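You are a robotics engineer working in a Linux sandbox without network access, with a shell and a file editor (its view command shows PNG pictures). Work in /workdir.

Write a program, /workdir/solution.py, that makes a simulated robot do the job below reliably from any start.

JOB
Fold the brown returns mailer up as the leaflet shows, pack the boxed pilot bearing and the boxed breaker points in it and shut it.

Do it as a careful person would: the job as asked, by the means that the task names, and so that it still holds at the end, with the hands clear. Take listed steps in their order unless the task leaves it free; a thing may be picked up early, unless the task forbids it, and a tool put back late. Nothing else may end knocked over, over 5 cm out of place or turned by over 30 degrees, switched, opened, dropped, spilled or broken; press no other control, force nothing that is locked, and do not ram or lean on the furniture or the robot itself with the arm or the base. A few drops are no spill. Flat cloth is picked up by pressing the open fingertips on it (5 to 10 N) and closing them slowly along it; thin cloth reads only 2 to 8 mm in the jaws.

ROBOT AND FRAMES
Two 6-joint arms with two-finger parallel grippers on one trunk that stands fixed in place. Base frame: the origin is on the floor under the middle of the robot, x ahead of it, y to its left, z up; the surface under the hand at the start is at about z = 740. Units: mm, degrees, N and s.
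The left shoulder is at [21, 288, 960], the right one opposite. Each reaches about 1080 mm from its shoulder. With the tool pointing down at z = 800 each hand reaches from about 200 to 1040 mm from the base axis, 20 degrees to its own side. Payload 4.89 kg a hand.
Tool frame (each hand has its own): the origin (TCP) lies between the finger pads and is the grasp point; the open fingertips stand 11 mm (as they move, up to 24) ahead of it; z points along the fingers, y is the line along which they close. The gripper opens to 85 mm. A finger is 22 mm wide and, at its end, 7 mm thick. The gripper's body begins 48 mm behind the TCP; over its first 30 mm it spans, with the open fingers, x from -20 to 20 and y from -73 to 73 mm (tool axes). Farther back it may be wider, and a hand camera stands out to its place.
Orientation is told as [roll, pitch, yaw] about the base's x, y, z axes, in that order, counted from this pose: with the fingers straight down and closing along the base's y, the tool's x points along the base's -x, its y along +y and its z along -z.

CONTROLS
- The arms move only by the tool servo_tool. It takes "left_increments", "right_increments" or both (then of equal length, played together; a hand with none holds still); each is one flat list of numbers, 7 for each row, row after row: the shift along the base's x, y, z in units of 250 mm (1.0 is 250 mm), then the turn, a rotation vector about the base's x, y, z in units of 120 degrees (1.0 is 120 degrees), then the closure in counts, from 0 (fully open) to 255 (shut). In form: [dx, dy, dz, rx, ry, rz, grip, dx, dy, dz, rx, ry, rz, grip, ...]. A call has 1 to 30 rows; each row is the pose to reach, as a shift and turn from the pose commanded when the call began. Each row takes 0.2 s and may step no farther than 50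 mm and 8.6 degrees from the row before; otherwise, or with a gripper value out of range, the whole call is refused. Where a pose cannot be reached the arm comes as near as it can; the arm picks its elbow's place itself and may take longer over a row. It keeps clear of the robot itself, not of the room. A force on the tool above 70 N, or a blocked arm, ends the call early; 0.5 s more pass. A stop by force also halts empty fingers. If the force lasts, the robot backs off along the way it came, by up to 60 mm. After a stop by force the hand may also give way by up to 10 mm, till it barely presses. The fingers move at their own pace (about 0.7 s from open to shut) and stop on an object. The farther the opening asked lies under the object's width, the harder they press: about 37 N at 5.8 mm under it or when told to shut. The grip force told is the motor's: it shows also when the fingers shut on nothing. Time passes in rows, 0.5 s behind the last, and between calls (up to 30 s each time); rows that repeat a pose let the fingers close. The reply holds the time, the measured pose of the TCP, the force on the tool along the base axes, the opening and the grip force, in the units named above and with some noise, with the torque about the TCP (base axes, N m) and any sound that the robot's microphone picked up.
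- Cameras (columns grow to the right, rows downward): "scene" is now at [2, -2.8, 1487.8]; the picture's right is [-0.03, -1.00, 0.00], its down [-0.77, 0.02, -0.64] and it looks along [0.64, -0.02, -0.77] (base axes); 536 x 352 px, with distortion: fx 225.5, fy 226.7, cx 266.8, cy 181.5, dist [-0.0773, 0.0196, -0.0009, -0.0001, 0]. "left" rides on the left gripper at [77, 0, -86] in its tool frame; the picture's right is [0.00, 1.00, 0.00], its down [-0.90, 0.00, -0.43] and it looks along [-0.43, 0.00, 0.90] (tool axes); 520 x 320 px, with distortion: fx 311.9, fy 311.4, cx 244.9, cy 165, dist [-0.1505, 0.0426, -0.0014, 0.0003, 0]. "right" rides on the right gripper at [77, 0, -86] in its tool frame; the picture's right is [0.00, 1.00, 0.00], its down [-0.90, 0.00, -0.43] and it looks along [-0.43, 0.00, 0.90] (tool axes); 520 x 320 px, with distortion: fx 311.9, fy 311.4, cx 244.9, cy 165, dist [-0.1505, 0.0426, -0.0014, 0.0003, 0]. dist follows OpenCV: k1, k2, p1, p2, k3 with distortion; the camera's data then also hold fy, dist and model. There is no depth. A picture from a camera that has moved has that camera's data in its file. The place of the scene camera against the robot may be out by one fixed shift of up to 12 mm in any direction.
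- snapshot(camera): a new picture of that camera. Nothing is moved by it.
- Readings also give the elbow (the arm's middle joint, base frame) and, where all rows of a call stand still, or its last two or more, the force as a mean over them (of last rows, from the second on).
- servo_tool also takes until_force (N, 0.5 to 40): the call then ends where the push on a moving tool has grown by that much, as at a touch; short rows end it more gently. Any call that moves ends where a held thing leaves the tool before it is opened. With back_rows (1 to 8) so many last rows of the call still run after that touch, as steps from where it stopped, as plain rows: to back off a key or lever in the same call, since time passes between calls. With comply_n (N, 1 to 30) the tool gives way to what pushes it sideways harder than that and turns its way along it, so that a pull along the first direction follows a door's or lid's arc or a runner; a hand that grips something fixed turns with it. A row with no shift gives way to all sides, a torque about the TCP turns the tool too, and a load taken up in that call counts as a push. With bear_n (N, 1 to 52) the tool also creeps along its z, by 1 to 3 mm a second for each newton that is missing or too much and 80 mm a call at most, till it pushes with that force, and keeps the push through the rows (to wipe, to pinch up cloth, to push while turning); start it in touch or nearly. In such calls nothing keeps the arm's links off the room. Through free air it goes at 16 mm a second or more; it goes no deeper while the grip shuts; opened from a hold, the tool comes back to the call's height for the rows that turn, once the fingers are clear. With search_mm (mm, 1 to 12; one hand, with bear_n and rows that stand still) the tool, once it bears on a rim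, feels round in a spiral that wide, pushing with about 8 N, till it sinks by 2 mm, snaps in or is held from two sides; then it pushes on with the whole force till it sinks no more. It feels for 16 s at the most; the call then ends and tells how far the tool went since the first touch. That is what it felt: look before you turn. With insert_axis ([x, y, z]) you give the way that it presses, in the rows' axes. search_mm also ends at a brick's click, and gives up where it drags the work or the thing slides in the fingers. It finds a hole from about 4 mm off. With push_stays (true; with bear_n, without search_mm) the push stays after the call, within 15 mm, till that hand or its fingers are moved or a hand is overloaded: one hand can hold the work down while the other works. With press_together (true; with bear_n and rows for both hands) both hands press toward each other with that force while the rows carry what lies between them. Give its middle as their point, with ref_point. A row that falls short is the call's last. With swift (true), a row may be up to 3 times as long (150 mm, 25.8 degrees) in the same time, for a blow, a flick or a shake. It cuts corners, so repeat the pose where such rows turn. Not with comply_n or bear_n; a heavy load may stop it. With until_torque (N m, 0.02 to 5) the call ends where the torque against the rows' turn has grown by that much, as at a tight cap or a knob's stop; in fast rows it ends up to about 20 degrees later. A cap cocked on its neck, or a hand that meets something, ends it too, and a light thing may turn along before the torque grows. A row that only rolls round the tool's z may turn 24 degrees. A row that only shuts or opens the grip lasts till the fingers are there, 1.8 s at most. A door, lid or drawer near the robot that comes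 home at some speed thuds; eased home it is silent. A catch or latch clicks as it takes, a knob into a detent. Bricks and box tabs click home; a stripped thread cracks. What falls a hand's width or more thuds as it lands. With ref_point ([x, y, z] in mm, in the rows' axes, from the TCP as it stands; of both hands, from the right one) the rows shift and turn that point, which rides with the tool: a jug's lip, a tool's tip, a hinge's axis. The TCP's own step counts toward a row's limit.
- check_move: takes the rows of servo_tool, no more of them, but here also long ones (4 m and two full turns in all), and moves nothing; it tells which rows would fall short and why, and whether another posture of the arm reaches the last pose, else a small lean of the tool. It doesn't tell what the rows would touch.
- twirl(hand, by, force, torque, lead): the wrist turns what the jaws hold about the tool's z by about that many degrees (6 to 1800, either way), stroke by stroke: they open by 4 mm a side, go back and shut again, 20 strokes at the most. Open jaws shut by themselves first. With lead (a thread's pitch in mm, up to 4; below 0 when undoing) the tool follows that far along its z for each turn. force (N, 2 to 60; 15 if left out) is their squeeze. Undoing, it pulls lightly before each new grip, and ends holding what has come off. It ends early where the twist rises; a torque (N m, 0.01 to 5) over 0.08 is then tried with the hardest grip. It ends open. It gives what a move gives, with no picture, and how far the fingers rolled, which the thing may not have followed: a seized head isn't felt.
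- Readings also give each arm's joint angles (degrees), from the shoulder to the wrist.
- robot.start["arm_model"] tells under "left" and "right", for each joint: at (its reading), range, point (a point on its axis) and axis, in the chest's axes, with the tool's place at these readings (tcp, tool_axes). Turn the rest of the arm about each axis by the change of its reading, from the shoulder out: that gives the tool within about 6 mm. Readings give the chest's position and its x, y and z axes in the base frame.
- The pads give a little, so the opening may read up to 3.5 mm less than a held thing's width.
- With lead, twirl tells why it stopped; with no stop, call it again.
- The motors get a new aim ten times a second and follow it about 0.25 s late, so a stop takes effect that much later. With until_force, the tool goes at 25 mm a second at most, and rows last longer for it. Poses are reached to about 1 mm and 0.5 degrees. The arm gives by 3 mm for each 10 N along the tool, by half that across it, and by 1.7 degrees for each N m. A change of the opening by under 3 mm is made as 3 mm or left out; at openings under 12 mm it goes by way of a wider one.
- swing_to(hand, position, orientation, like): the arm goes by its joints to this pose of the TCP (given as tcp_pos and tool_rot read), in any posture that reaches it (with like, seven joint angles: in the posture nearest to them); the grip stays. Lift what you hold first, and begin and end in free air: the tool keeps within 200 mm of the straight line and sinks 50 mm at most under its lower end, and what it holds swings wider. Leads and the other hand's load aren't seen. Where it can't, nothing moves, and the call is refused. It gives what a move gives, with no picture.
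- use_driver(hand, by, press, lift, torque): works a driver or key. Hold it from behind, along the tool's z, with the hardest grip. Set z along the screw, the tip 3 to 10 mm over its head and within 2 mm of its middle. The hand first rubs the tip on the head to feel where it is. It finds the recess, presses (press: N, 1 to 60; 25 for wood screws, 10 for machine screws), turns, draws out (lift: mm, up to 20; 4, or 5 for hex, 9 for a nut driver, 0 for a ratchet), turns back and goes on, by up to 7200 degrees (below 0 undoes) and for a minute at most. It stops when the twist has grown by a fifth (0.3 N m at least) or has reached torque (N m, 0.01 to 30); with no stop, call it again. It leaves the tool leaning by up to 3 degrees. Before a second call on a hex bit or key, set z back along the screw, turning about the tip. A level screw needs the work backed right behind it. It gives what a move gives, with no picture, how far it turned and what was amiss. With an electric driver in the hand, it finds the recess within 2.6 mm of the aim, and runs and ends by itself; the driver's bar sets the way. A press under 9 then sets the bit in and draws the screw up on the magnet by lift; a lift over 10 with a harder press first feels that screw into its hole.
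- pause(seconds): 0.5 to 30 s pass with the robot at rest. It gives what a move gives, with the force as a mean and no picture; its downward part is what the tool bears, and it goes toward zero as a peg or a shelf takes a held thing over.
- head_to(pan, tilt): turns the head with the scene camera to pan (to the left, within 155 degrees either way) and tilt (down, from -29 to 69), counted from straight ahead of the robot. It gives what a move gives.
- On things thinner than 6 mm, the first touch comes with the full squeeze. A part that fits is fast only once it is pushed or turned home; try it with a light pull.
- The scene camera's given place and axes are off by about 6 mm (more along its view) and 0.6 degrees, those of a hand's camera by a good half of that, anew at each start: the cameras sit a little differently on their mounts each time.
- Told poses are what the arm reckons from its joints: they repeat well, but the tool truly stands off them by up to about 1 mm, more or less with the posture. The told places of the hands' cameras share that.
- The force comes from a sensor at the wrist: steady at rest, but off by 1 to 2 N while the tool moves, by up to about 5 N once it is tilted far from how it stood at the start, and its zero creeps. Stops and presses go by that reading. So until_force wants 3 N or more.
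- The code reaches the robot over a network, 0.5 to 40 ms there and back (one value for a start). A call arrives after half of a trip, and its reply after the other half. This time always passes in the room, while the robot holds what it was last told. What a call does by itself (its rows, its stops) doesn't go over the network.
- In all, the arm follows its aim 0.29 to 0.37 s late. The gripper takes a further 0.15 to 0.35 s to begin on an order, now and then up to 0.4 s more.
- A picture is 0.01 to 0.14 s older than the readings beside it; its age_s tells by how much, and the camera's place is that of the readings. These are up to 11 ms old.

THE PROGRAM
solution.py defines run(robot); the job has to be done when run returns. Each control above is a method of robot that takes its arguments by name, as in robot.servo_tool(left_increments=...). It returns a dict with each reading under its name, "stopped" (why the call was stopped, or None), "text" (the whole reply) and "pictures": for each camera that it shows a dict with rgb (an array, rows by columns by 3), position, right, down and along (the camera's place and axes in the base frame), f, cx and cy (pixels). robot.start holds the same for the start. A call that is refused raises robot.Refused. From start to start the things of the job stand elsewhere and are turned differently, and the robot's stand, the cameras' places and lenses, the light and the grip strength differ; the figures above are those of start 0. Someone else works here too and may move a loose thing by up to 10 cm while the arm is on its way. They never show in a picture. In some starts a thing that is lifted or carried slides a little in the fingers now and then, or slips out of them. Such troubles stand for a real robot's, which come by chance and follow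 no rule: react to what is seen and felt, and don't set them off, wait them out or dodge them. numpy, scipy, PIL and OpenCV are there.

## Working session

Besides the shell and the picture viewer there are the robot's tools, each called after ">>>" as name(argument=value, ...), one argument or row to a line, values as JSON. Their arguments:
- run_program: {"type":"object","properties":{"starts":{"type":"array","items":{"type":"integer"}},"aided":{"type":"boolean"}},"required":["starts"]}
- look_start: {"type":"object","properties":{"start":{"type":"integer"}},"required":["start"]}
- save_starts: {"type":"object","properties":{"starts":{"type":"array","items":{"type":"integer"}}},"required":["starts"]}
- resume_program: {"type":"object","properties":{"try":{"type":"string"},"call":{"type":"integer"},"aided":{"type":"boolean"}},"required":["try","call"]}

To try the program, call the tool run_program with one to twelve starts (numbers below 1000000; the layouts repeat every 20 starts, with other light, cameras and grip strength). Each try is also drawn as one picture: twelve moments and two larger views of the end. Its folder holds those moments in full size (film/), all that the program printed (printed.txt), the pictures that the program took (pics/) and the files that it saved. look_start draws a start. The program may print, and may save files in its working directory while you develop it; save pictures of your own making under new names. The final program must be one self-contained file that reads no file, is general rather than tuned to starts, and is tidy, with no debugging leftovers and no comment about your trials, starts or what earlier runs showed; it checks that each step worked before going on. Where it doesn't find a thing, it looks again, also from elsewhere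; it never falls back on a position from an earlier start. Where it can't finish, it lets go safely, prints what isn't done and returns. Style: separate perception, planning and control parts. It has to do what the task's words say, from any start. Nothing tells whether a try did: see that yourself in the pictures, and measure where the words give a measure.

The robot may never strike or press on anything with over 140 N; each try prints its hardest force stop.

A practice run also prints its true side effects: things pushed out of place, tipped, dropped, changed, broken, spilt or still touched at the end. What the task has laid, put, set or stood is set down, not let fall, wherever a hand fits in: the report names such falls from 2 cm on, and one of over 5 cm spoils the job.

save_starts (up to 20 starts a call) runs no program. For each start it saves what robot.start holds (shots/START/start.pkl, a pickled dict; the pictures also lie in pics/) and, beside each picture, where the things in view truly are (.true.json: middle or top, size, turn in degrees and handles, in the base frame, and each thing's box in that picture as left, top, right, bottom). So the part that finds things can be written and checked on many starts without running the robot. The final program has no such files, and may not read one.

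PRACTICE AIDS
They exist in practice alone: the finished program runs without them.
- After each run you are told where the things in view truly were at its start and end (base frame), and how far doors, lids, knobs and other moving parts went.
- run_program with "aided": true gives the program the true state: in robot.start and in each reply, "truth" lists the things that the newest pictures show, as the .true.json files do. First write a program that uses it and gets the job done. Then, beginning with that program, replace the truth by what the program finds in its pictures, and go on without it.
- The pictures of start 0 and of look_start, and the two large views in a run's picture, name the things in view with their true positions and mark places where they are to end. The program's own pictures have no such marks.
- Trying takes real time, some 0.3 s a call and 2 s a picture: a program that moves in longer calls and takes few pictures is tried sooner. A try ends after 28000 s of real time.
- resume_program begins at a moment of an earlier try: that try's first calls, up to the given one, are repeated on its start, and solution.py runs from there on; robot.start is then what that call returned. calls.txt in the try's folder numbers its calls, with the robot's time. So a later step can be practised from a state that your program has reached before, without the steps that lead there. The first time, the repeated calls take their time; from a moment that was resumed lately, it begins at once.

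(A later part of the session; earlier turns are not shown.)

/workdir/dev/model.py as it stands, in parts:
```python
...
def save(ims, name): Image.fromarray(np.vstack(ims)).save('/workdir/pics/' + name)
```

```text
truly, at the start (base frame, mm): brown returns mailer middle [611.0, -100.0, 741.0], turned -122.0 degrees; boxed pilot bearing middle [640.0, 268.0, 749.0], turned -99.0 degrees; brown returns mailer inside top [615.0, -102.0, 743.0], turned -122.0 degrees; boxed breaker points middle [733.0, -344.0, 749.0], turned -56.0 degrees; brown returns mailer right back ear middle [624.0, -235.0, 741.0], turned to 0.0 degrees (shut 90.0, open 0.0); brown returns mailer right lid wing middle [698.0, -272.0, 741.0], turned to 0.0 degrees (shut 90.0, open 0.0); brown returns mailer right wall top middle [530.0, -232.0, 741.0], turned to -0.0 degrees (shut 90.0, open 0.0); brown returns mailer right outer wall middle [548.0, -202.0, 741.0], turned to -0.0 degrees (shut 90.0, open 0.0); brown returns mailer right inner wall middle [512.0, -261.0, 741.0], turned to -0.0 degrees (shut 90.0, open 0.0); brown returns mailer lid middle [751.0, -187.0, 741.0], turned to -0.0 degrees (shut 90.0, open 0.0); brown returns mailer back wall middle [682.0, -144.0, 741.0], turned to -0.0 degrees (shut 90.0, open 0.0); brown returns mailer tuck flap middle [817.0, -228.0, 741.0], turned to -0.0 degrees (shut 90.0, open 0.0); brown returns mailer right front ear middle [485.0, -149.0, 741.0], turned to -0.0 degrees (shut 90.0, open 0.0); brown returns mailer left front ear middle [599.0, 34.0, 741.0], turned to -0.0 degrees (shut 90.0, open 0.0); brown returns mailer left lid wing middle [804.0, -102.0, 741.0], turned to 0.0 degrees (shut 90.0, open 0.0); brown returns mailer front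 wall middle [541.0, -57.0, 741.0], turned to 0.0 degrees (shut 90.0, open 0.0)
truly, at the end (base frame, mm): brown returns mailer left wall top middle [576.0, 88.0, 804.0], turned to 92.6 degrees (shut 90.0, open 0.0); brown returns mailer right wall top middle [572.0, -82.0, 804.0], turned to 92.2 degrees (shut 90.0, open 0.0); brown returns mailer left lid wing middle [578.0, 80.0, 779.0], turned to 90.8 degrees (shut 90.0, open 0.0); brown returns mailer left outer wall middle [576.0, 92.0, 773.0], turned to 89.6 degrees (shut 90.0, open 0.0); brown returns mailer right lid wing middle [574.0, -74.0, 779.0], turned to 89.8 degrees (shut 90.0, open 0.0); brown returns mailer left inner wall middle [576.0, 84.0, 774.0], turned to 86.8 degrees (shut 90.0, open 0.0); brown returns mailer right outer wall middle [572.0, -86.0, 773.0], turned to 89.6 degrees (shut 90.0, open 0.0); brown returns mailer right inner wall middle [573.0, -78.0, 774.0], turned to 87.2 degrees (shut 90.0, open 0.0); brown returns mailer lid middle [575.0, 3.0, 802.0], turned to 91.5 degrees (shut 90.0, open 0.0); brown returns mailer back wall middle [625.0, 2.0, 773.0], turned to 91.2 degrees (shut 90.0, open 0.0); brown returns mailer front wall middle [522.0, 4.0, 773.0], turned to 89.2 degrees (shut 90.0, open 0.0)
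truly, parts that move: brown returns mailer right back ear turns from 90 (shut) to 0 (open) degrees: 0 at the start, -56.9 to 160.7 on the way, 89.4 at the end; brown returns mailer right lid wing turns from 90 (shut) to 0 (open) degrees: 0 at the start, 0 to 168 on the way, 89.8 at the end; brown returns mailer right wall top turns from 90 (shut) to 0 (open) degrees: -0 at the start, -0 to 98.2 on the way, 92.2 at the end; brown returns mailer right outer wall turns from 90 (shut) to 0 (open) degrees: -0 at the start, -0 to 90.4 on the way, 89.6 at the end; brown returns mailer right inner wall turns from 90 (shut) to 0 (open) degrees: -0 at the start, -0.2 to 109.6 on the way, 87.2 at the end; brown returns mailer lid turns from 90 (shut) to 0 (open) degrees: -0 at the start, -31.7 to 91.5 on the way, 91.5 at the end; brown returns mailer back wall turns from 90 (shut) to 0 (open) degrees: -0 at the start, -0 to 155.8 on the way, 91.2 at the end; brown returns mailer tuck flap turns from 90 (shut) to 0 (open) degrees: -0 at the start, -0 to 117.8 on the way, 88.1 at the end
The mailer is folded, packed and shut.

start 206: the program ran to its end; ended at 474 s after 284 calls; force stops 0; side effects: none; picture: runs/079_start206/film.png
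truly, at the start (base frame, mm): brown returns mailer middle [539.0, 37.0, 741.0], turned -76.0 degrees; boxed pilot bearing middle [644.0, 334.0, 749.0], turned -14.0 degrees; brown returns mailer inside top [543.0, 38.0, 743.0], turned -76.0 degrees; boxed breaker points middle [631.0, -385.0, 749.0], turned 153.0 degrees; brown returns mailer right inner wall middle [584.0, -146.0, 741.0], turned to -0.0 degrees (shut 90.0, open 0.0); brown returns mailer left inner wall middle [494.0, 221.0, 741.0], turned to -0.0 degrees (shut 90.0, open 0.0); brown returns mailer left wall top middle [502.0, 188.0, 741.0], turned to -0.0 degrees (shut 90.0, open 0.0); brown returns mailer right wall top middle [576.0, -113.0, 741.0], turned to -0.0 degrees (shut 90.0, open 0.0); brown returns mailer left outer wall middle [511.0, 154.0, 741.0], turned to -0.0 degrees (shut 90.0, open 0.0); brown returns mailer right outer wall middle [568.0, -79.0, 741.0], turned to -0.0 degrees (shut 90.0, open 0.0); brown returns mailer right front ear middle [486.0, -87.0, 741.0], turned to -0.0 degrees (shut 90.0, open 0.0); brown returns mailer left back ear middle [593.0, 161.0, 741.0], turned to 0.0 degrees (shut 90.0, open 0.0); brown returns mailer left front ear middle [435.0, 122.0, 741.0], turned to -0.0 degrees (shut 90.0, open 0.0); brown returns mailer right back ear middle [644.0, -48.0, 741.0], turned to 0.0 degrees (shut 90.0, open 0.0); brown returns mailer left lid wing middle [675.0, 174.0, 741.0], turned to 0.0 degrees (shut 90.0, open 0.0); brown returns mailer front wall middle [459.0, 18.0, 741.0], turned to 0.0 degrees (shut 90.0, open 0.0)
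truly, at the end (base frame, mm): brown returns mailer left wall top middle [571.0, 88.0, 804.0], turned to 92.4 degrees (shut 90.0, open 0.0); brown returns mailer right wall top middle [574.0, -82.0, 804.0], turned to 92.5 degrees (shut 90.0, open 0.0); brown returns mailer left lid wing middle [573.0, 81.0, 779.0], turned to 89.5 degrees (shut 90.0, open 0.0); brown returns mailer right lid wing middle [575.0, -74.0, 779.0], turned to 89.2 degrees (shut 90.0, open 0.0); brown returns mailer left outer wall middle [571.0, 92.0, 773.0], turned to 89.6 degrees (shut 90.0, open 0.0); brown returns mailer right outer wall middle [574.0, -85.0, 773.0], turned to 89.6 degrees (shut 90.0, open 0.0); brown returns mailer left inner wall middle [571.0, 85.0, 774.0], turned to 87.0 degrees (shut 90.0, open 0.0); brown returns mailer right inner wall middle [574.0, -78.0, 774.0], turned to 86.8 degrees (shut 90.0, open 0.0); brown returns mailer lid middle [573.0, 3.0, 802.0], turned to 91.5 degrees (shut 90.0, open 0.0); brown returns mailer back wall middle [623.0, 4.0, 773.0], turned to 91.1 degrees (shut 90.0, open 0.0); brown returns mailer front wall middle [521.0, 3.0, 773.0], turned to 89.3 degrees (shut 90.0, open 0.0); mailer leaflet middle [958.0, 20.0, 873.0], turned -83.0 degrees
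truly, parts that move: brown returns mailer right inner wall turns from 90 (shut) to 0 (open) degrees: -0 at the start, -0.3 to 108.8 on the way, 86.8 at the end; brown returns mailer left inner wall turns from 90 (shut) to 0 (open) degrees: -0 at the start, -0 to 109 on the way, 87 at the end; brown returns mailer left wall top turns from 90 (shut) to 0 (open) degrees: -0 at the start, -0 to 98.2 on the way, 92.4 at the end; brown returns mailer right wall top turns from 90 (shut) to 0 (open) degrees: -0 at the start, -0 to 98.4 on the way, 92.5 at the end; brown returns mailer left outer wall turns from 90 (shut) to 0 (open) degrees: -0 at the start, -0 to 90.4 on the way, 89.6 at the end; brown returns mailer right outer wall turns from 90 (shut) to 0 (open) degrees: -0 at the start, -0 to 90.4 on the way, 89.6 at the end; brown returns mailer right front ear turns from 90 (shut) to 0 (open) degrees: -0 at the start, -0 to 170.5 on the way, 89.4 at the end; brown returns mailer left back ear turns from 90 (shut) to 0 (open) degrees: 0 at the start, -50 to 161.4 on the way, 89.4 at the end
The mailer is folded, packed and shut.

start 207: the program ran to its end; ended at 480 s after 268 calls; force stops 0; side effects: none; picture: runs/079_start207/film.png
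truly, at the start (base frame, mm): brown returns mailer middle [607.0, 46.0, 741.0], turned -78.0 degrees; boxed pilot bearing middle [665.0, 317.0, 749.0], turned 128.0 degrees; brown returns mailer inside top [611.0, 47.0, 743.0], turned -78.0 degrees; boxed breaker points middle [635.0, -292.0, 749.0], turned -62.0 degrees; brown returns mailer left inner wall middle [568.0, 231.0, 741.0], turned to -0.0 degrees (shut 90.0, open 0.0); brown returns mailer left back ear middle [665.0, 168.0, 741.0], turned to 0.0 degrees (shut 90.0, open 0.0); brown returns mailer left wall top middle [575.0, 198.0, 741.0], turned to -0.0 degrees (shut 90.0, open 0.0); brown returns mailer left lid wing middle [747.0, 178.0, 741.0], turned to 0.0 degrees (shut 90.0, open 0.0); brown returns mailer left outer wall middle [582.0, 164.0, 741.0], turned to -0.0 degrees (shut 90.0, open 0.0); brown returns mailer back wall middle [688.0, 63.0, 741.0], turned to -0.0 degrees (shut 90.0, open 0.0); brown returns mailer left front ear middle [505.0, 135.0, 741.0], turned to -0.0 degrees (shut 90.0, open 0.0); brown returns mailer lid middle [768.0, 80.0, 741.0], turned to -0.0 degrees (shut 90.0, open 0.0); brown returns mailer right inner wall middle [645.0, -138.0, 741.0], turned to -0.0 degrees (shut 90.0, open 0.0); brown returns mailer tuck flap middle [844.0, 96.0, 741.0], turned to -0.0 degrees (shut 90.0, open 0.0); brown returns mailer right wall top middle [638.0, -105.0, 741.0], turned to -0.0 degrees (shut 90.0, open 0.0); brown returns mailer right outer wall middle [631.0, -71.0, 741.0], turned to -0.0 degrees (shut 90.0, open 0.0)
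truly, at the end (base frame, mm): brown returns mailer left wall top middle [573.0, 90.0, 804.0], turned to 92.3 degrees (shut 90.0, open 0.0); brown returns mailer right wall top middle [575.0, -81.0, 804.0], turned to 92.4 degrees (shut 90.0, open 0.0); brown returns mailer left lid wing middle [574.0, 82.0, 779.0], turned to 90.0 degrees (shut 90.0, open 0.0); brown returns mailer left outer wall middle [573.0, 93.0, 773.0], turned to 89.6 degrees (shut 90.0, open 0.0); brown returns mailer right lid wing middle [577.0, -73.0, 779.0], turned to 89.1 degrees (shut 90.0, open 0.0); brown returns mailer left inner wall middle [573.0, 86.0, 774.0], turned to 87.1 degrees (shut 90.0, open 0.0); brown returns mailer right outer wall middle [576.0, -84.0, 773.0], turned to 89.6 degrees (shut 90.0, open 0.0); brown returns mailer right inner wall middle [575.0, -77.0, 774.0], turned to 86.9 degrees (shut 90.0, open 0.0); brown returns mailer lid middle [574.0, 5.0, 802.0], turned to 91.5 degrees (shut 90.0, open 0.0); brown returns mailer back wall middle [625.0, 5.0, 773.0], turned to 91.1 degrees (shut 90.0, open 0.0); brown returns mailer front wall middle [522.0, 4.0, 773.0], turned to 89.2 degrees (shut 90.0, open 0.0)
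truly, parts that move: brown returns mailer left inner wall turns from 90 (shut) to 0 (open) degrees: -0 at the start, -0 to 109.1 on the way, 87.1 at the end; brown returns mailer left back ear turns from 90 (shut) to 0 (open) degrees: 0 at the start, -49.3 to 162.6 on the way, 89.4 at the end; brown returns mailer left wall top turns from 90 (shut) to 0 (open) degrees: -0 at the start, -0 to 98.3 on the way, 92.3 at the end; brown returns mailer left lid wing turns from 90 (shut) to 0 (open) degrees: 0 at the start, 0 to 167.9 on the way, 90 at the end; brown returns mailer left outer wall turns from 90 (shut) to 0 (open) degrees: -0 at the start, -0 to 90.4 on the way, 89.6 at the end; brown returns mailer back wall turns from 90 (shut) to 0 (open) degrees: -0 at the start, -0 to 153.9 on the way, 91.1 at the end; brown returns mailer left front ear turns from 90 (shut) to 0 (open) degrees: -0 at the start, -0 to 172 on the way, 89.4 at the end; brown returns mailer lid turns from 90 (shut) to 0 (open) degrees: -0 at the start, -32.5 to 91.5 on the way, 91.5 at the end
The mailer is folded, packed and shut.

start 208: the program ran to its end; ended at 485 s after 280 calls; force stops 0; side effects: none; picture: runs/079_start208/film.png
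truly, at the start (base frame, mm): brown returns mailer middle [616.0, -164.0, 741.0], turned -121.0 degrees; boxed pilot bearing middle [681.0, 229.0, 749.0], turned 14.0 degrees; brown returns mailer inside top [619.0, -166.0, 743.0], turned -121.0 degrees; boxed breaker points middle [638.0, -425.0, 749.0], turned 63.0 degrees; brown returns mailer right inner wall middle [520.0, -326.0, 741.0], turned to -0.0 degrees (shut 90.0, open 0.0); brown returns mailer right wall top middle [537.0, -297.0, 741.0], turned to -0.0 degrees (shut 90.0, open 0.0); brown returns mailer right outer wall middle [555.0, -267.0, 741.0], turned to -0.0 degrees (shut 90.0, open 0.0); brown returns mailer left front ear middle [600.0, -29.0, 741.0], turned to -0.0 degrees (shut 90.0, open 0.0); brown returns mailer left inner wall middle [712.0, -1.0, 741.0], turned to -0.0 degrees (shut 90.0, open 0.0); brown returns mailer right back ear middle [631.0, -298.0, 741.0], turned to 0.0 degrees (shut 90.0, open 0.0); brown returns mailer left wall top middle [695.0, -30.0, 741.0], turned to -0.0 degrees (shut 90.0, open 0.0); brown returns mailer left outer wall middle [677.0, -60.0, 741.0], turned to -0.0 degrees (shut 90.0, open 0.0); brown returns mailer right front ear middle [491.0, -215.0, 741.0], turned to -0.0 degrees (shut 90.0, open 0.0); brown returns mailer right lid wing middle [706.0, -333.0, 741.0], turned to 0.0 degrees (shut 90.0, open 0.0); brown returns mailer front wall middle [545.0, -121.0, 741.0], turned to 0.0 degrees (shut 90.0, open 0.0); brown returns mailer left back ear middle [741.0, -113.0, 741.0], turned to 0.0 degrees (shut 90.0, open 0.0)
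truly, at the end (base frame, mm): brown returns mailer right wall top middle [577.0, -77.0, 804.0], turned to 92.4 degrees (shut 90.0, open 0.0); brown returns mailer left wall top middle [563.0, 93.0, 804.0], turned to 90.5 degrees (shut 90.0, open 0.0); brown returns mailer right lid wing middle [578.0, -69.0, 779.0], turned to 89.0 degrees (shut 90.0, open 0.0); brown returns mailer left lid wing middle [565.0, 84.0, 779.0], turned to 91.1 degrees (shut 90.0, open 0.0); brown returns mailer right outer wall middle [577.0, -80.0, 773.0], turned to 89.6 degrees (shut 90.0, open 0.0); brown returns mailer left outer wall middle [563.0, 96.0, 773.0], turned to 89.6 degrees (shut 90.0, open 0.0); brown returns mailer right inner wall middle [577.0, -73.0, 774.0], turned to 86.9 degrees (shut 90.0, open 0.0); brown returns mailer left inner wall middle [564.0, 89.0, 774.0], turned to 88.8 degrees (shut 90.0, open 0.0); brown returns mailer lid middle [570.0, 8.0, 802.0], turned to 91.5 degrees (shut 90.0, open 0.0); brown returns mailer back wall middle [621.0, 12.0, 773.0], turned to 91.1 degrees (shut 90.0, open 0.0); brown returns mailer front wall middle [518.0, 4.0, 773.0], turned to 89.2 degrees (shut 90.0, open 0.0); mailer leaflet middle [1016.0, -25.0, 873.0], turned -78.0 degrees
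truly, parts that move: brown returns mailer right inner wall turns from 90 (shut) to 0 (open) degrees: -0 at the start, -0.3 to 108.3 on the way, 86.9 at the end; brown returns mailer right wall top turns from 90 (shut) to 0 (open) degrees: -0 at the start, -0 to 99 on the way, 92.4 at the end; brown returns mailer right outer wall turns from 90 (shut) to 0 (open) degrees: -0 at the start, -0 to 90.4 on the way, 89.6 at the end; brown returns mailer left front ear turns from 90 (shut) to 0 (open) degrees: -0 at the start, -0 to 172 on the way, 89.4 at the end; brown returns mailer left inner wall turns from 90 (shut) to 0 (open) degrees: -0 at the start, -0 to 109.6 on the way, 88.8 at the end; brown returns mailer right back ear turns from 90 (shut) to 0 (open) degrees: 0 at the start, -56 to 167.9 on the way, 89.4 at the end; brown returns mailer left wall top turns from 90 (shut) to 0 (open) degrees: -0 at the start, -0 to 98.1 on the way, 90.5 at the end; brown returns mailer left outer wall turns from 90 (shut) to 0 (open) degrees: -0 at the start, -0 to 90.4 on the way, 89.6 at the end
The mailer is folded, packed and shut.

start 209: the program ran to its end; ended at 467 s after 286 calls; force stops 0; side effects: none; picture: runs/079_start209/film.png
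truly, at the start (base frame, mm): brown returns mailer middle [626.0, 7.0, 741.0], turned -147.0 degrees; boxed pilot bearing middle [691.0, 300.0, 749.0], turned 33.0 degrees; brown returns mailer inside top [628.0, 4.0, 743.0], turned -147.0 degrees; boxed breaker points middle [707.0, -319.0, 749.0], turned -25.0 degrees; brown returns mailer left front ear middle [672.0, 134.0, 741.0], turned to -0.0 degrees (shut 90.0, open 0.0); brown returns mailer front wall middle [581.0, 77.0, 741.0], turned to 0.0 degrees (shut 90.0, open 0.0); brown returns mailer tuck flap middle [757.0, -196.0, 741.0], turned to -0.0 degrees (shut 90.0, open 0.0); brown returns mailer right lid wing middle [631.0, -185.0, 741.0], turned to 0.0 degrees (shut 90.0, open 0.0); brown returns mailer left outer wall middle [726.0, 73.0, 741.0], turned to -0.0 degrees (shut 90.0, open 0.0); brown returns mailer left wall top middle [756.0, 92.0, 741.0], turned to -0.0 degrees (shut 90.0, open 0.0); brown returns mailer left inner wall middle [784.0, 110.0, 741.0], turned to -0.0 degrees (shut 90.0, open 0.0); brown returns mailer lid middle [715.0, -131.0, 741.0], turned to -0.0 degrees (shut 90.0, open 0.0); brown returns mailer right back ear middle [580.0, -120.0, 741.0], turned to 0.0 degrees (shut 90.0, open 0.0); brown returns mailer left back ear middle [760.0, -3.0, 741.0], turned to 0.0 degrees (shut 90.0, open 0.0); brown returns mailer right front ear middle [491.0, 17.0, 741.0], turned to -0.0 degrees (shut 90.0, open 0.0); brown returns mailer back wall middle [671.0, -62.0, 741.0], turned to -0.0 degrees (shut 90.0, open 0.0)
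truly, at the end (base frame, mm): brown returns mailer left wall top middle [576.0, 86.0, 804.0], turned to 92.0 degrees (shut 90.0, open 0.0); brown returns mailer right wall top middle [574.0, -84.0, 804.0], turned to 91.8 degrees (shut 90.0, open 0.0); brown returns mailer left lid wing middle [577.0, 78.0, 779.0], turned to 90.2 degrees (shut 90.0, open 0.0); brown returns mailer right lid wing middle [576.0, -76.0, 779.0], turned to 91.2 degrees (shut 90.0, open 0.0); brown returns mailer left outer wall middle [576.0, 89.0, 773.0], turned to 89.6 degrees (shut 90.0, open 0.0); brown returns mailer right outer wall middle [574.0, -88.0, 773.0], turned to 89.6 degrees (shut 90.0, open 0.0); brown returns mailer left inner wall middle [576.0, 82.0, 774.0], turned to 87.3 degrees (shut 90.0, open 0.0); brown returns mailer right inner wall middle [574.0, -81.0, 774.0], turned to 87.5 degrees (shut 90.0, open 0.0); brown returns mailer lid middle [575.0, 1.0, 802.0], turned to 91.5 degrees (shut 90.0, open 0.0); brown returns mailer back wall middle [626.0, 0.0, 773.0], turned to 91.0 degrees (shut 90.0, open 0.0); brown returns mailer front wall middle [523.0, 1.0, 773.0], turned to 89.3 degrees (shut 90.0, open 0.0); mailer leaflet middle [1058.0, 149.0, 873.0], turned -85.0 degrees
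truly, parts that move: brown returns mailer left front ear turns from 90 (shut) to 0 (open) degrees: -0 at the start, -0 to 168.7 on the way, 89.4 at the end; brown returns mailer front wall turns from 90 (shut) to 0 (open) degrees: 0 at the start, 0 to 89.9 on the way, 89.3 at the end; brown returns mailer tuck flap turns from 90 (shut) to 0 (open) degrees: -0 at the start, -0.2 to 115.9 on the way, 88.1 at the end; brown returns mailer right lid wing turns from 90 (shut) to 0 (open) degrees: 0 at the start, 0 to 170.7 on the way, 91.2 at the end; brown returns mailer left outer wall turns from 90 (shut) to 0 (open) degrees: -0 at the start, -0 to 90.4 on the way, 89.6 at the end; brown returns mailer left wall top turns from 90 (shut) to 0 (open) degrees: -0 at the start, -0 to 99.3 on the way, 92 at the end; brown returns mailer left inner wall turns from 90 (shut) to 0 (open) degrees: -0 at the start, -0.1 to 108.6 on the way, 87.3 at the end; brown returns mailer lid turns from 90 (shut) to 0 (open) degrees: -0 at the start, -32.8 to 91.5 on the way, 91.5 at the end
The mailer is folded, packed and shut.

start 210: the program ran to its end; ended at 475 s after 278 calls; force stops 0; side effects: none; picture: runs/079_start210/film.png
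truly, at the start (base frame, mm): brown returns mailer middle [687.0, -89.0, 741.0], turned -141.0 degrees; boxed pilot bearing middle [778.0, 253.0, 749.0], turned 79.0 degrees; brown returns mailer inside top [689.0, -92.0, 743.0], turned -141.0 degrees; boxed breaker points middle [728.0, -390.0, 749.0], turned 15.0 degrees; brown returns mailer front wall middle [634.0, -25.0, 741.0], turned to 0.0 degrees (shut 90.0, open 0.0); brown returns mailer left front ear middle [719.0, 42.0, 741.0], turned to -0.0 degrees (shut 90.0, open 0.0); brown returns mailer right lid wing middle [713.0, -280.0, 741.0], turned to 0.0 degrees (shut 90.0, open 0.0); brown returns mailer right back ear middle [655.0, -220.0, 741.0], turned to 0.0 degrees (shut 90.0, open 0.0); brown returns mailer right front ear middle [552.0, -94.0, 741.0], turned to -0.0 degrees (shut 90.0, open 0.0); brown returns mailer right inner wall middle [540.0, -208.0, 741.0], turned to -0.0 degrees (shut 90.0, open 0.0); brown returns mailer right wall top middle [567.0, -187.0, 741.0], turned to -0.0 degrees (shut 90.0, open 0.0); brown returns mailer right outer wall middle [594.0, -165.0, 741.0], turned to -0.0 degrees (shut 90.0, open 0.0); brown returns mailer lid middle [790.0, -217.0, 741.0], turned to -0.0 degrees (shut 90.0, open 0.0); brown returns mailer left outer wall middle [780.0, -13.0, 741.0], turned to -0.0 degrees (shut 90.0, open 0.0); brown returns mailer tuck flap middle [839.0, -277.0, 741.0], turned to -0.0 degrees (shut 90.0, open 0.0); brown returns mailer back wall middle [739.0, -153.0, 741.0], turned to -0.0 degrees (shut 90.0, open 0.0)
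truly, at the end (base frame, mm): brown returns mailer left wall top middle [599.0, 85.0, 804.0], turned to 92.5 degrees (shut 90.0, open 0.0); brown returns mailer right wall top middle [598.0, -85.0, 804.0], turned to 92.6 degrees (shut 90.0, open 0.0); brown returns mailer left lid wing middle [600.0, 77.0, 779.0], turned to 90.0 degrees (shut 90.0, open 0.0); brown returns mailer right lid wing middle [599.0, -77.0, 779.0], turned to 89.1 degrees (shut 90.0, open 0.0); brown returns mailer left outer wall middle [599.0, 89.0, 773.0], turned to 89.6 degrees (shut 90.0, open 0.0); brown returns mailer right outer wall middle [597.0, -88.0, 773.0], turned to 89.6 degrees (shut 90.0, open 0.0); brown returns mailer left inner wall middle [598.0, 81.0, 774.0], turned to 86.8 degrees (shut 90.0, open 0.0); brown returns mailer right inner wall middle [598.0, -81.0, 774.0], turned to 86.8 degrees (shut 90.0, open 0.0); brown returns mailer lid middle [598.0, 0.0, 802.0], turned to 91.5 degrees (shut 90.0, open 0.0); brown returns mailer back wall middle [649.0, 0.0, 773.0], turned to 91.1 degrees (shut 90.0, open 0.0); brown returns mailer front wall middle [546.0, 0.0, 773.0], turned to 89.2 degrees (shut 90.0, open 0.0)
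truly, parts that move: brown returns mailer front wall turns from 90 (shut) to 0 (open) degrees: 0 at the start, 0 to 90 on the way, 89.2 at the end; brown returns mailer left front ear turns from 90 (shut) to 0 (open) degrees: -0 at the start, -0 to 172 on the way, 89.5 at the end; brown returns mailer right lid wing turns from 90 (shut) to 0 (open) degrees: 0 at the start, 0 to 166.3 on the way, 89.1 at the end; brown returns mailer right back ear turns from 90 (shut) to 0 (open) degrees: 0 at the start, -58.9 to 162.6 on the way, 89.4 at the end; brown returns mailer right front ear turns from 90 (shut) to 0 (open) degrees: -0 at the start, -0 to 170.3 on the way, 89.4 at the end; brown returns mailer right inner wall turns from 90 (shut) to 0 (open) degrees: -0 at the start, -0.3 to 109.4 on the way, 86.8 at the end; brown returns mailer right wall top turns from 90 (shut) to 0 (open) degrees: -0 at the start, -0 to 98.9 on the way, 92.6 at the end; brown returns mailer right outer wall turns from 90 (shut) to 0 (open) degrees: -0 at the start, -0 to 90.4 on the way, 89.6 at the end
The mailer is folded, packed and shut.

start 211: the program ran to its end; ended at 527 s after 305 calls; force stops 0; side effects: none; picture: runs/079_start211/film.png
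truly, at the start (base frame, mm): brown returns mailer middle [680.0, 132.0, 741.0], turned -51.0 degrees; boxed pilot bearing middle [717.0, 385.0, 749.0], turned 145.0 degrees; brown returns mailer inside top [683.0, 135.0, 743.0], turned -51.0 degrees; boxed breaker points middle [696.0, -237.0, 749.0], turned 108.0 degrees; brown returns mailer right front ear middle [684.0, -2.0, 741.0], turned to -0.0 degrees (shut 90.0, open 0.0); brown returns mailer front wall middle [616.0, 80.0, 741.0], turned to 0.0 degrees (shut 90.0, open 0.0); brown returns mailer left inner wall middle [561.0, 279.0, 741.0], turned to -0.0 degrees (shut 90.0, open 0.0); brown returns mailer left lid wing middle [745.0, 314.0, 741.0], turned to 0.0 degrees (shut 90.0, open 0.0); brown returns mailer left back ear middle [676.0, 267.0, 741.0], turned to 0.0 degrees (shut 90.0, open 0.0); brown returns mailer left wall top middle [583.0, 253.0, 741.0], turned to -0.0 degrees (shut 90.0, open 0.0); brown returns mailer left outer wall middle [605.0, 226.0, 741.0], turned to -0.0 degrees (shut 90.0, open 0.0); brown returns mailer right outer wall middle [756.0, 39.0, 741.0], turned to -0.0 degrees (shut 90.0, open 0.0); brown returns mailer right wall top middle [778.0, 12.0, 741.0], turned to -0.0 degrees (shut 90.0, open 0.0); brown returns mailer right inner wall middle [799.0, -14.0, 741.0], turned to -0.0 degrees (shut 90.0, open 0.0); brown returns mailer left front ear middle [549.0, 165.0, 741.0], turned to -0.0 degrees (shut 90.0, open 0.0); brown returns mailer lid middle [808.0, 236.0, 741.0], turned to -0.0 degrees (shut 90.0, open 0.0)
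truly, at the end (base frame, mm): brown returns mailer right wall top middle [572.0, -79.0, 804.0], turned to 92.4 degrees (shut 90.0, open 0.0); brown returns mailer left wall top middle [569.0, 91.0, 804.0], turned to 91.3 degrees (shut 90.0, open 0.0); brown returns mailer right lid wing middle [574.0, -72.0, 779.0], turned to 89.1 degrees (shut 90.0, open 0.0); brown returns mailer left lid wing middle [571.0, 82.0, 779.0], turned to 90.7 degrees (shut 90.0, open 0.0); brown returns mailer right outer wall middle [572.0, -83.0, 773.0], turned to 89.6 degrees (shut 90.0, open 0.0); brown returns mailer left outer wall middle [569.0, 94.0, 773.0], turned to 89.6 degrees (shut 90.0, open 0.0); brown returns mailer right inner wall middle [572.0, -76.0, 774.0], turned to 87.0 degrees (shut 90.0, open 0.0); brown returns mailer left inner wall middle [569.0, 87.0, 774.0], turned to 88.0 degrees (shut 90.0, open 0.0); brown returns mailer lid middle [571.0, 6.0, 802.0], turned to 91.5 degrees (shut 90.0, open 0.0); brown returns mailer back wall middle [621.0, 7.0, 773.0], turned to 91.1 degrees (shut 90.0, open 0.0); brown returns mailer front wall middle [519.0, 5.0, 773.0], turned to 89.2 degrees (shut 90.0, open 0.0)
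truly, parts that move: brown returns mailer right front ear turns from 90 (shut) to 0 (open) degrees: -0 at the start, -0 to 170.9 on the way, 89.4 at the end; brown returns mailer front wall turns from 90 (shut) to 0 (open) degrees: 0 at the start, 0 to 89.9 on the way, 89.2 at the end; brown returns mailer left inner wall turns from 90 (shut) to 0 (open) degrees: -0 at the start, -0 to 108.8 on the way, 88 at the end; brown returns mailer left lid wing turns from 90 (shut) to 0 (open) degrees: 0 at the start, 0 to 169.1 on the way, 90.7 at the end; brown returns mailer left back ear turns from 90 (shut) to 0 (open) degrees: 0 at the start, -51.5 to 160.7 on the way, 89.4 at the end; brown returns mailer left wall top turns from 90 (shut) to 0 (open) degrees: -0 at the start, -0 to 98.2 on the way, 91.3 at the end; brown returns mailer left outer wall turns from 90 (shut) to 0 (open) degrees: -0 at the start, -0 to 90.4 on the way, 89.6 at the end; brown returns mailer right outer wall turns from 90 (shut) to 0 (open) degrees: -0 at the start, -0.5 to 90.4 on the way, 89.6 at the end
The mailer is folded, packed and shut.
```

View /workdir/runs/079_start200/film.png

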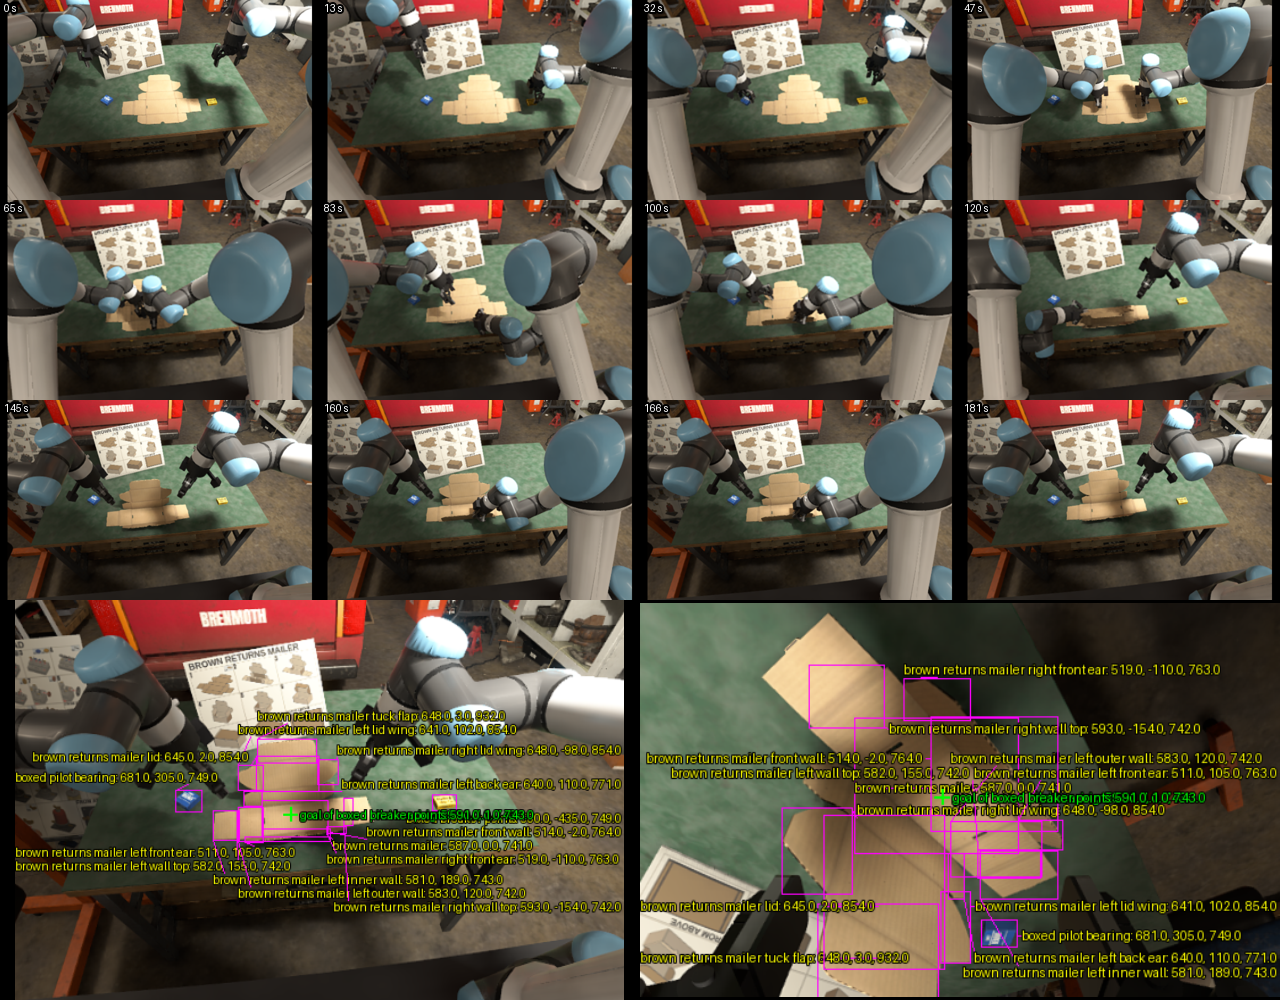

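```bash
cd /workdir; ls runs/079_start200 runs/079_start200/pics | head -120; tail -50 runs/079_start200/calls.txt | cut -c1-160; ls dev; cat dev/show.py
```

```text
runs/079_start200:
calls.txt
film
film.png
pics
printed.txt
solution.py

runs/079_start200/pics:
000_left.json
000_left.png
000_right.json
000_right.png
000_scene.json
000_scene.png
001_scene.json
001_scene.png
003_left.json
003_left.png
004_right.json
004_right.png
007_left.json
007_left.png
008_right.json
008_right.png
009_scene.json
009_scene.png
011_right.json
011_right.png
014_right.json
014_right.png
024_right.json
024_right.png
026_left.json
026_left.png
028_left.json
028_left.png
038_left.json
038_left.png
041_scene.json
041_scene.png
042_left.json
042_left.png
043_right.json
043_right.png
046_scene.json
046_scene.png
047_left.json
047_left.png
048_right.json
048_right.png
053_scene.json
053_scene.png
054_left.json
054_left.png
055_right.json
055_right.png
058_scene.json
058_scene.png
059_right.json
059_right.png
080_scene.json
080_scene.png
081_left.json
081_left.png
109_scene.json
109_scene.png
110_left.json
110_left.png
111_right.json
111_right.png
113_scene.json
113_scene.png
114_left.json
114_left.png
115_right.json
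115_right.png
123_scene.json
123_scene.png
124_left.json
124_left.png
126_scene.json
126_scene.png
127_left.json
127_left.png
129_scene.json
129_scene.png
130_left.json
130_left.png
132_scene.json
132_scene.png
133_left.json
133_left.png
135_scene.json
135_scene.png
136_left.json
136_left.png
138_scene.json
138_scene.png
139_left.json
139_left.png
141_scene.json
141_scene.png
142_left.json
142_left.png
144_scene.json
144_scene.png
145_left.json
145_left.png
82 120.5 s servo_tool
83 123.5 s servo_tool
84 132.1 s pause
85 136.9 s servo_tool
86 139.0 s servo_tool
87 140.7 s servo_tool
88 142.7 s servo_tool
89 142.7 s snapshot
90 142.8 s snapshot
91 142.9 s snapshot
92 144.8 s servo_tool
93 144.8 s snapshot
94 144.9 s snapshot
95 145.0 s snapshot
96 148.7 s servo_tool
97 151.0 s servo_tool
98 152.8 s servo_tool
99 154.1 s servo_tool
100 155.4 s servo_tool
101 156.4 s servo_tool
102 156.4 s snapshot
103 156.5 s snapshot
104 158.0 s servo_tool
105 158.0 s snapshot
106 158.1 s snapshot
107 160.4 s servo_tool
108 160.4 s snapshot
109 160.4 s snapshot
110 162.0 s servo_tool
111 162.0 s snapshot
112 162.0 s snapshot
113 164.4 s servo_tool
114 164.4 s snapshot
115 164.5 s snapshot
116 166.1 s servo_tool
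117 166.1 s snapshot
118 166.1 s snapshot
119 168.5 s servo_tool
120 168.5 s snapshot
121 168.6 s snapshot
122 170.1 s servo_tool
123 170.1 s snapshot
124 170.2 s snapshot
125 172.6 s servo_tool
126 173.5 s servo_tool
127 175.0 s servo_tool
128 176.0 s servo_tool
129 178.1 s servo_tool
130 179.6 s servo_tool
131 181.2 s servo_tool
brief.sh
build.py
c1.py
c2.py
c3.py
c4.py
c5.py
calib.py
col.py
devlib.py
dry.py
e1.py
e2.py
e3.py
e4.py
e5.py
e6.py
e7.py
e8.py
ed.py
final_060.py
final_079.py
gen_drag.py
lib0.py
lib1.py
model.py
p0.py
parts.py
refine.py
show.py
src_060
src_070
src_071
src_079
src_ctx4
t1.py
t2.py
t3.py
unused.py
vis.py
x1.py
x2.py
x3.py
x_catch.py
x_drag.py
x_drop.py
x_f.py
x_fault.py
# show.py RUN_DIR seenNN [out]: pictures with the fitted outline (green = on edge, red = wrong) and the colour classes
import sys, pickle, numpy as np, cv2, subprocess
sys.path.insert(0, '/workdir/src')
import a_geom, b_see
from b_see import *
b_see.log = lambda *a: print(*a)
def load(d, n):
    S = pickle.load(open('/workdir/runs/%s/seen%02d.pkl' % (d, n), 'rb'))
    mounts = {k: v.copy() for k, v in S['mounts'].items()}
    pics = [Picture(c, p, mounts).sort(S['tint']) for c, p in S['shots']]
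    o, yaw, ang = S['mailer']
    t = S['true'].get('@brown returns mailer')
    return S, pics, Mailer(Frame.flat(*o, yaw), ang), Mailer(Frame.flat(*t['centre'][:2], TABLE, t['yaw'] + 90), ang) if t else None
def draw(m, p, s=1.25):
    im = (255 * (p.rgb / 255) ** 0.7).astype('uint8'); k = np.zeros_like(im); k[p.kind > 0] = (200, 150, 90); k[p.kind < 0] = (30, 110, 60)
    o = Outline(m, p).pair(1.5); out = []
    for a in (im, k):
        a = cv2.resize(a, None, fx=s, fy=s, interpolation=cv2.INTER_LINEAR)
        for px, w in zip(o.pixels, o.weight): cv2.circle(a, tuple(((px + .5) * s).astype(int)), 1, (0, 255, 255) if w > .3 else (255, 0, 0), -1)
        out.append(a[:int(320 * s), :int(520 * s)])
    return np.hstack(out)
if __name__ == '__main__':
    S, pics, m, t = load(sys.argv[1], int(sys.argv[2]))
    idx = [int(a) for a in sys.argv[3:]] or range(len(pics))
    cv2.imwrite('/tmp/show.png', np.vstack([draw(m, pics[i]) for i in idx])[..., ::-1])
```

```bash
cd /workdir && cat runs/079_start200/pics/124_left.json; echo; cat dev/devlib.py | head -150; python3 - <<'E'
from PIL import Image
d='/workdir/runs/079_start200/pics/'
names=['113_scene','114_left','123_scene','124_left','126_scene','127_left']
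W=Image.new('RGB',(536*2,352*3))
for i,n in enumerate(names): W.paste(Image.open(d+n+'.png'),((i%2)*536,(i//2)*352))
W.save('/tmp/m.png')
E
```

```text
{"position": [424.8, 233.4, 1076.9], "right": [0.8183, 0.5747, -0.0], "down": [0.4276, -0.6087, 0.6683], "along": [0.3841, -0.5469, -0.7439], "f": 311.9, "cx": 244.9, "cy": 165.0, "fy": 311.4, "dist": [-0.1505, 0.0426, -0.0014, 0.0003, 0], "model": "radial", "age_s": 0.047}
import pickle, base64
def log(*a):
    with open('log.txt', 'a') as f: f.write(' '.join(map(str, a)) + '\n')
TN = {'inner wall': 'inner', 'wall top': 'top', 'outer wall': 'outer', 'lid wing': 'wing', 'front wall': 'front', 'back wall': 'back', 'tuck flap': 'tuck', 'brown returns mailer ': ''}
TRUE = {}; SHOWN = {}; RESUME = None; STOP = 99; CALLS = [0]; NOW = {}; SHOT = []
def absorb(r):
    NOW.clear(); NOW['t'] = r.get('time_s', 0)
    for t in r.get('truth') or []:
        n = t['name']
        if 'now' in t:
            for a, b in TN.items(): n = n.replace(a, b)
            TRUE[n] = t['now']
        elif 'centre' in t: TRUE['@' + n] = t
class Counted:
    def __init__(s, r): s.r = r; s.start = r.start; s.Refused = r.Refused; absorb(r.start)
    def __getattr__(s, k):
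        def call(**a):
            CALLS[0] += 1; out = getattr(s.r, k)(**a); absorb(out)
            if k == 'snapshot': SHOT.append((a['camera'], out))
            return out
        return call
def sh(n): return n.replace('left ', 'L').replace('right ', 'R').replace('front ear', 'fe').replace('back ear', 'be')
def st(J, tag):
    L = J.hands.reading; t = TRUE.get('@brown returns mailer')
    ch = {k: v for k, v in sorted(TRUE.items()) if k[0] != '@' and abs(v - SHOWN.get(k, 0)) >= 2.5}; SHOWN.update(ch)
    f = lambda h: '%s%s w%.1f' % (h[0].upper(), str(np.round(L[h + '_wrist_force']).astype(int).tolist()).replace(' ', ''), L[h + '_grip_width'])
    log('  %-9s t%.0f' % (tag, L['time_s']), f('left'), f('right'), *['%s=%.0f' % (sh(k), v) for k, v in ch.items()], '| %.0f %.0f %.0f y%.0f t%.0f' % (*t['centre'], t['yaw'] + 90, t['tilt']) if t else '')
def seen(J, pictures):
    m = J.mailer; t = TRUE.get('@brown returns mailer'); f = m.frame; SEEN = globals().setdefault('SEEN', [0]); SEEN[0] += 1
    e = 'err %+.1f %+.1f %+.1f' % (*(f.origin - t['centre'])[:2], wrap(f.yaw - t['yaw'] - 90)) if t else ''
    log('  seen%d t%.0f %.0f %.0f y%.1f' % (SEEN[0], NOW['t'], *f.origin[:2], f.yaw), e, *['%s=%.0f/%.0f' % (sh(k), m.angle(k), TRUE.get(k, 0)) for k in sorted(J.springy)])
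    pickle.dump({'mailer': (f.origin, f.yaw, m.angles), 'springy': J.springy, 'mounts': J.eyes.mounts, 'tint': J.eyes.table_tint, 'true': TRUE, 'shots': [(c, r['pictures'][c]) for c, r in SHOT[-len(pictures):]], 'tools': {h: flat(J.hands.measured(h)) for h in SIDES}}, open('seen%02d.pkl' % SEEN[0], 'wb'))
def seen_part(part, box, picture):
    t = TRUE.get('@' + part.name); f = box.frame
    log('  %s by %s %.0f %.0f y%.0f' % (part.colour, picture.camera, *f.origin[:2], f.yaw), box.size if box.size != part.stances[0] else '', 'err %+.1f %+.1f %+.0f' % (*(f.origin - t['centre'])[:2], wrap(f.yaw - t['yaw'], 90 if part is BEARING else 180)) if t else '')
def flat(o):
    if hasattr(o, '__dataclass_fields__'): return ('@', type(o).__name__, {k: flat(getattr(o, k)) for k in o.__dataclass_fields__})
    if isinstance(o, dict): return ('@', 'dict', [(flat(k), flat(v)) for k, v in o.items()])
    return o
def full(o):
    if isinstance(o, tuple) and len(o) == 3 and isinstance(o[0], str) and o[0] == '@':
        if o[1] == 'dict': return {full(k): full(v) for k, v in o[2]}
        o = globals()[o[1]](**{k: full(v) for k, v in o[2].items()})
        return next(p for p in PARTS if p == o) if isinstance(o, Part) else o
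    return o
def checkpoint(J, index, name):
    if RESUME:
        S = pickle.loads(base64.b64decode(RESUME))
        if index < S['index']: return True
        if index == S['index']:
            vars(J).update(full(S['job'])); J.hands.pose = full(S['pose']); J.hands.aim = dict(J.hands.pose); J.eyes.mounts.update(S['mounts']); J.eyes.table_tint = S['tint']; J.eyes.table = J.table; CALLS[0] = S['calls']
    if index >= STOP: return True
    log('== %d %s (call %d)' % (index, name, CALLS[0]))
    pickle.dump({'index': index, 'calls': CALLS[0], 'job': flat({k: v for k, v in vars(J).items() if k not in ('hands', 'eyes')}), 'pose': flat(J.hands.pose), 'mounts': J.eyes.mounts, 'tint': J.eyes.table_tint}, open('state%02d.pkl' % index, 'wb'))
def heard(r):
    if r.get('heard'): log('  ** t=%.1f' % r['time_s'], r['heard'])

def _pr(*a): log('PRINT', *a); __import__('builtins').print(*a)
print = _pr
def lag(H):
    for h in SIDES:
        m = H.measured(h); d = np.linalg.norm(m.position - H.aim[h].position); a = np.linalg.norm(rotation_between(m, H.aim[h]))
        if np.linalg.norm(H.force(h)) < 4 and (d > 2.5 or a > 1.5): log('  lag', h, 't%.0f %.1f mm %.1f deg' % (H.reading['time_s'], d, a))
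```

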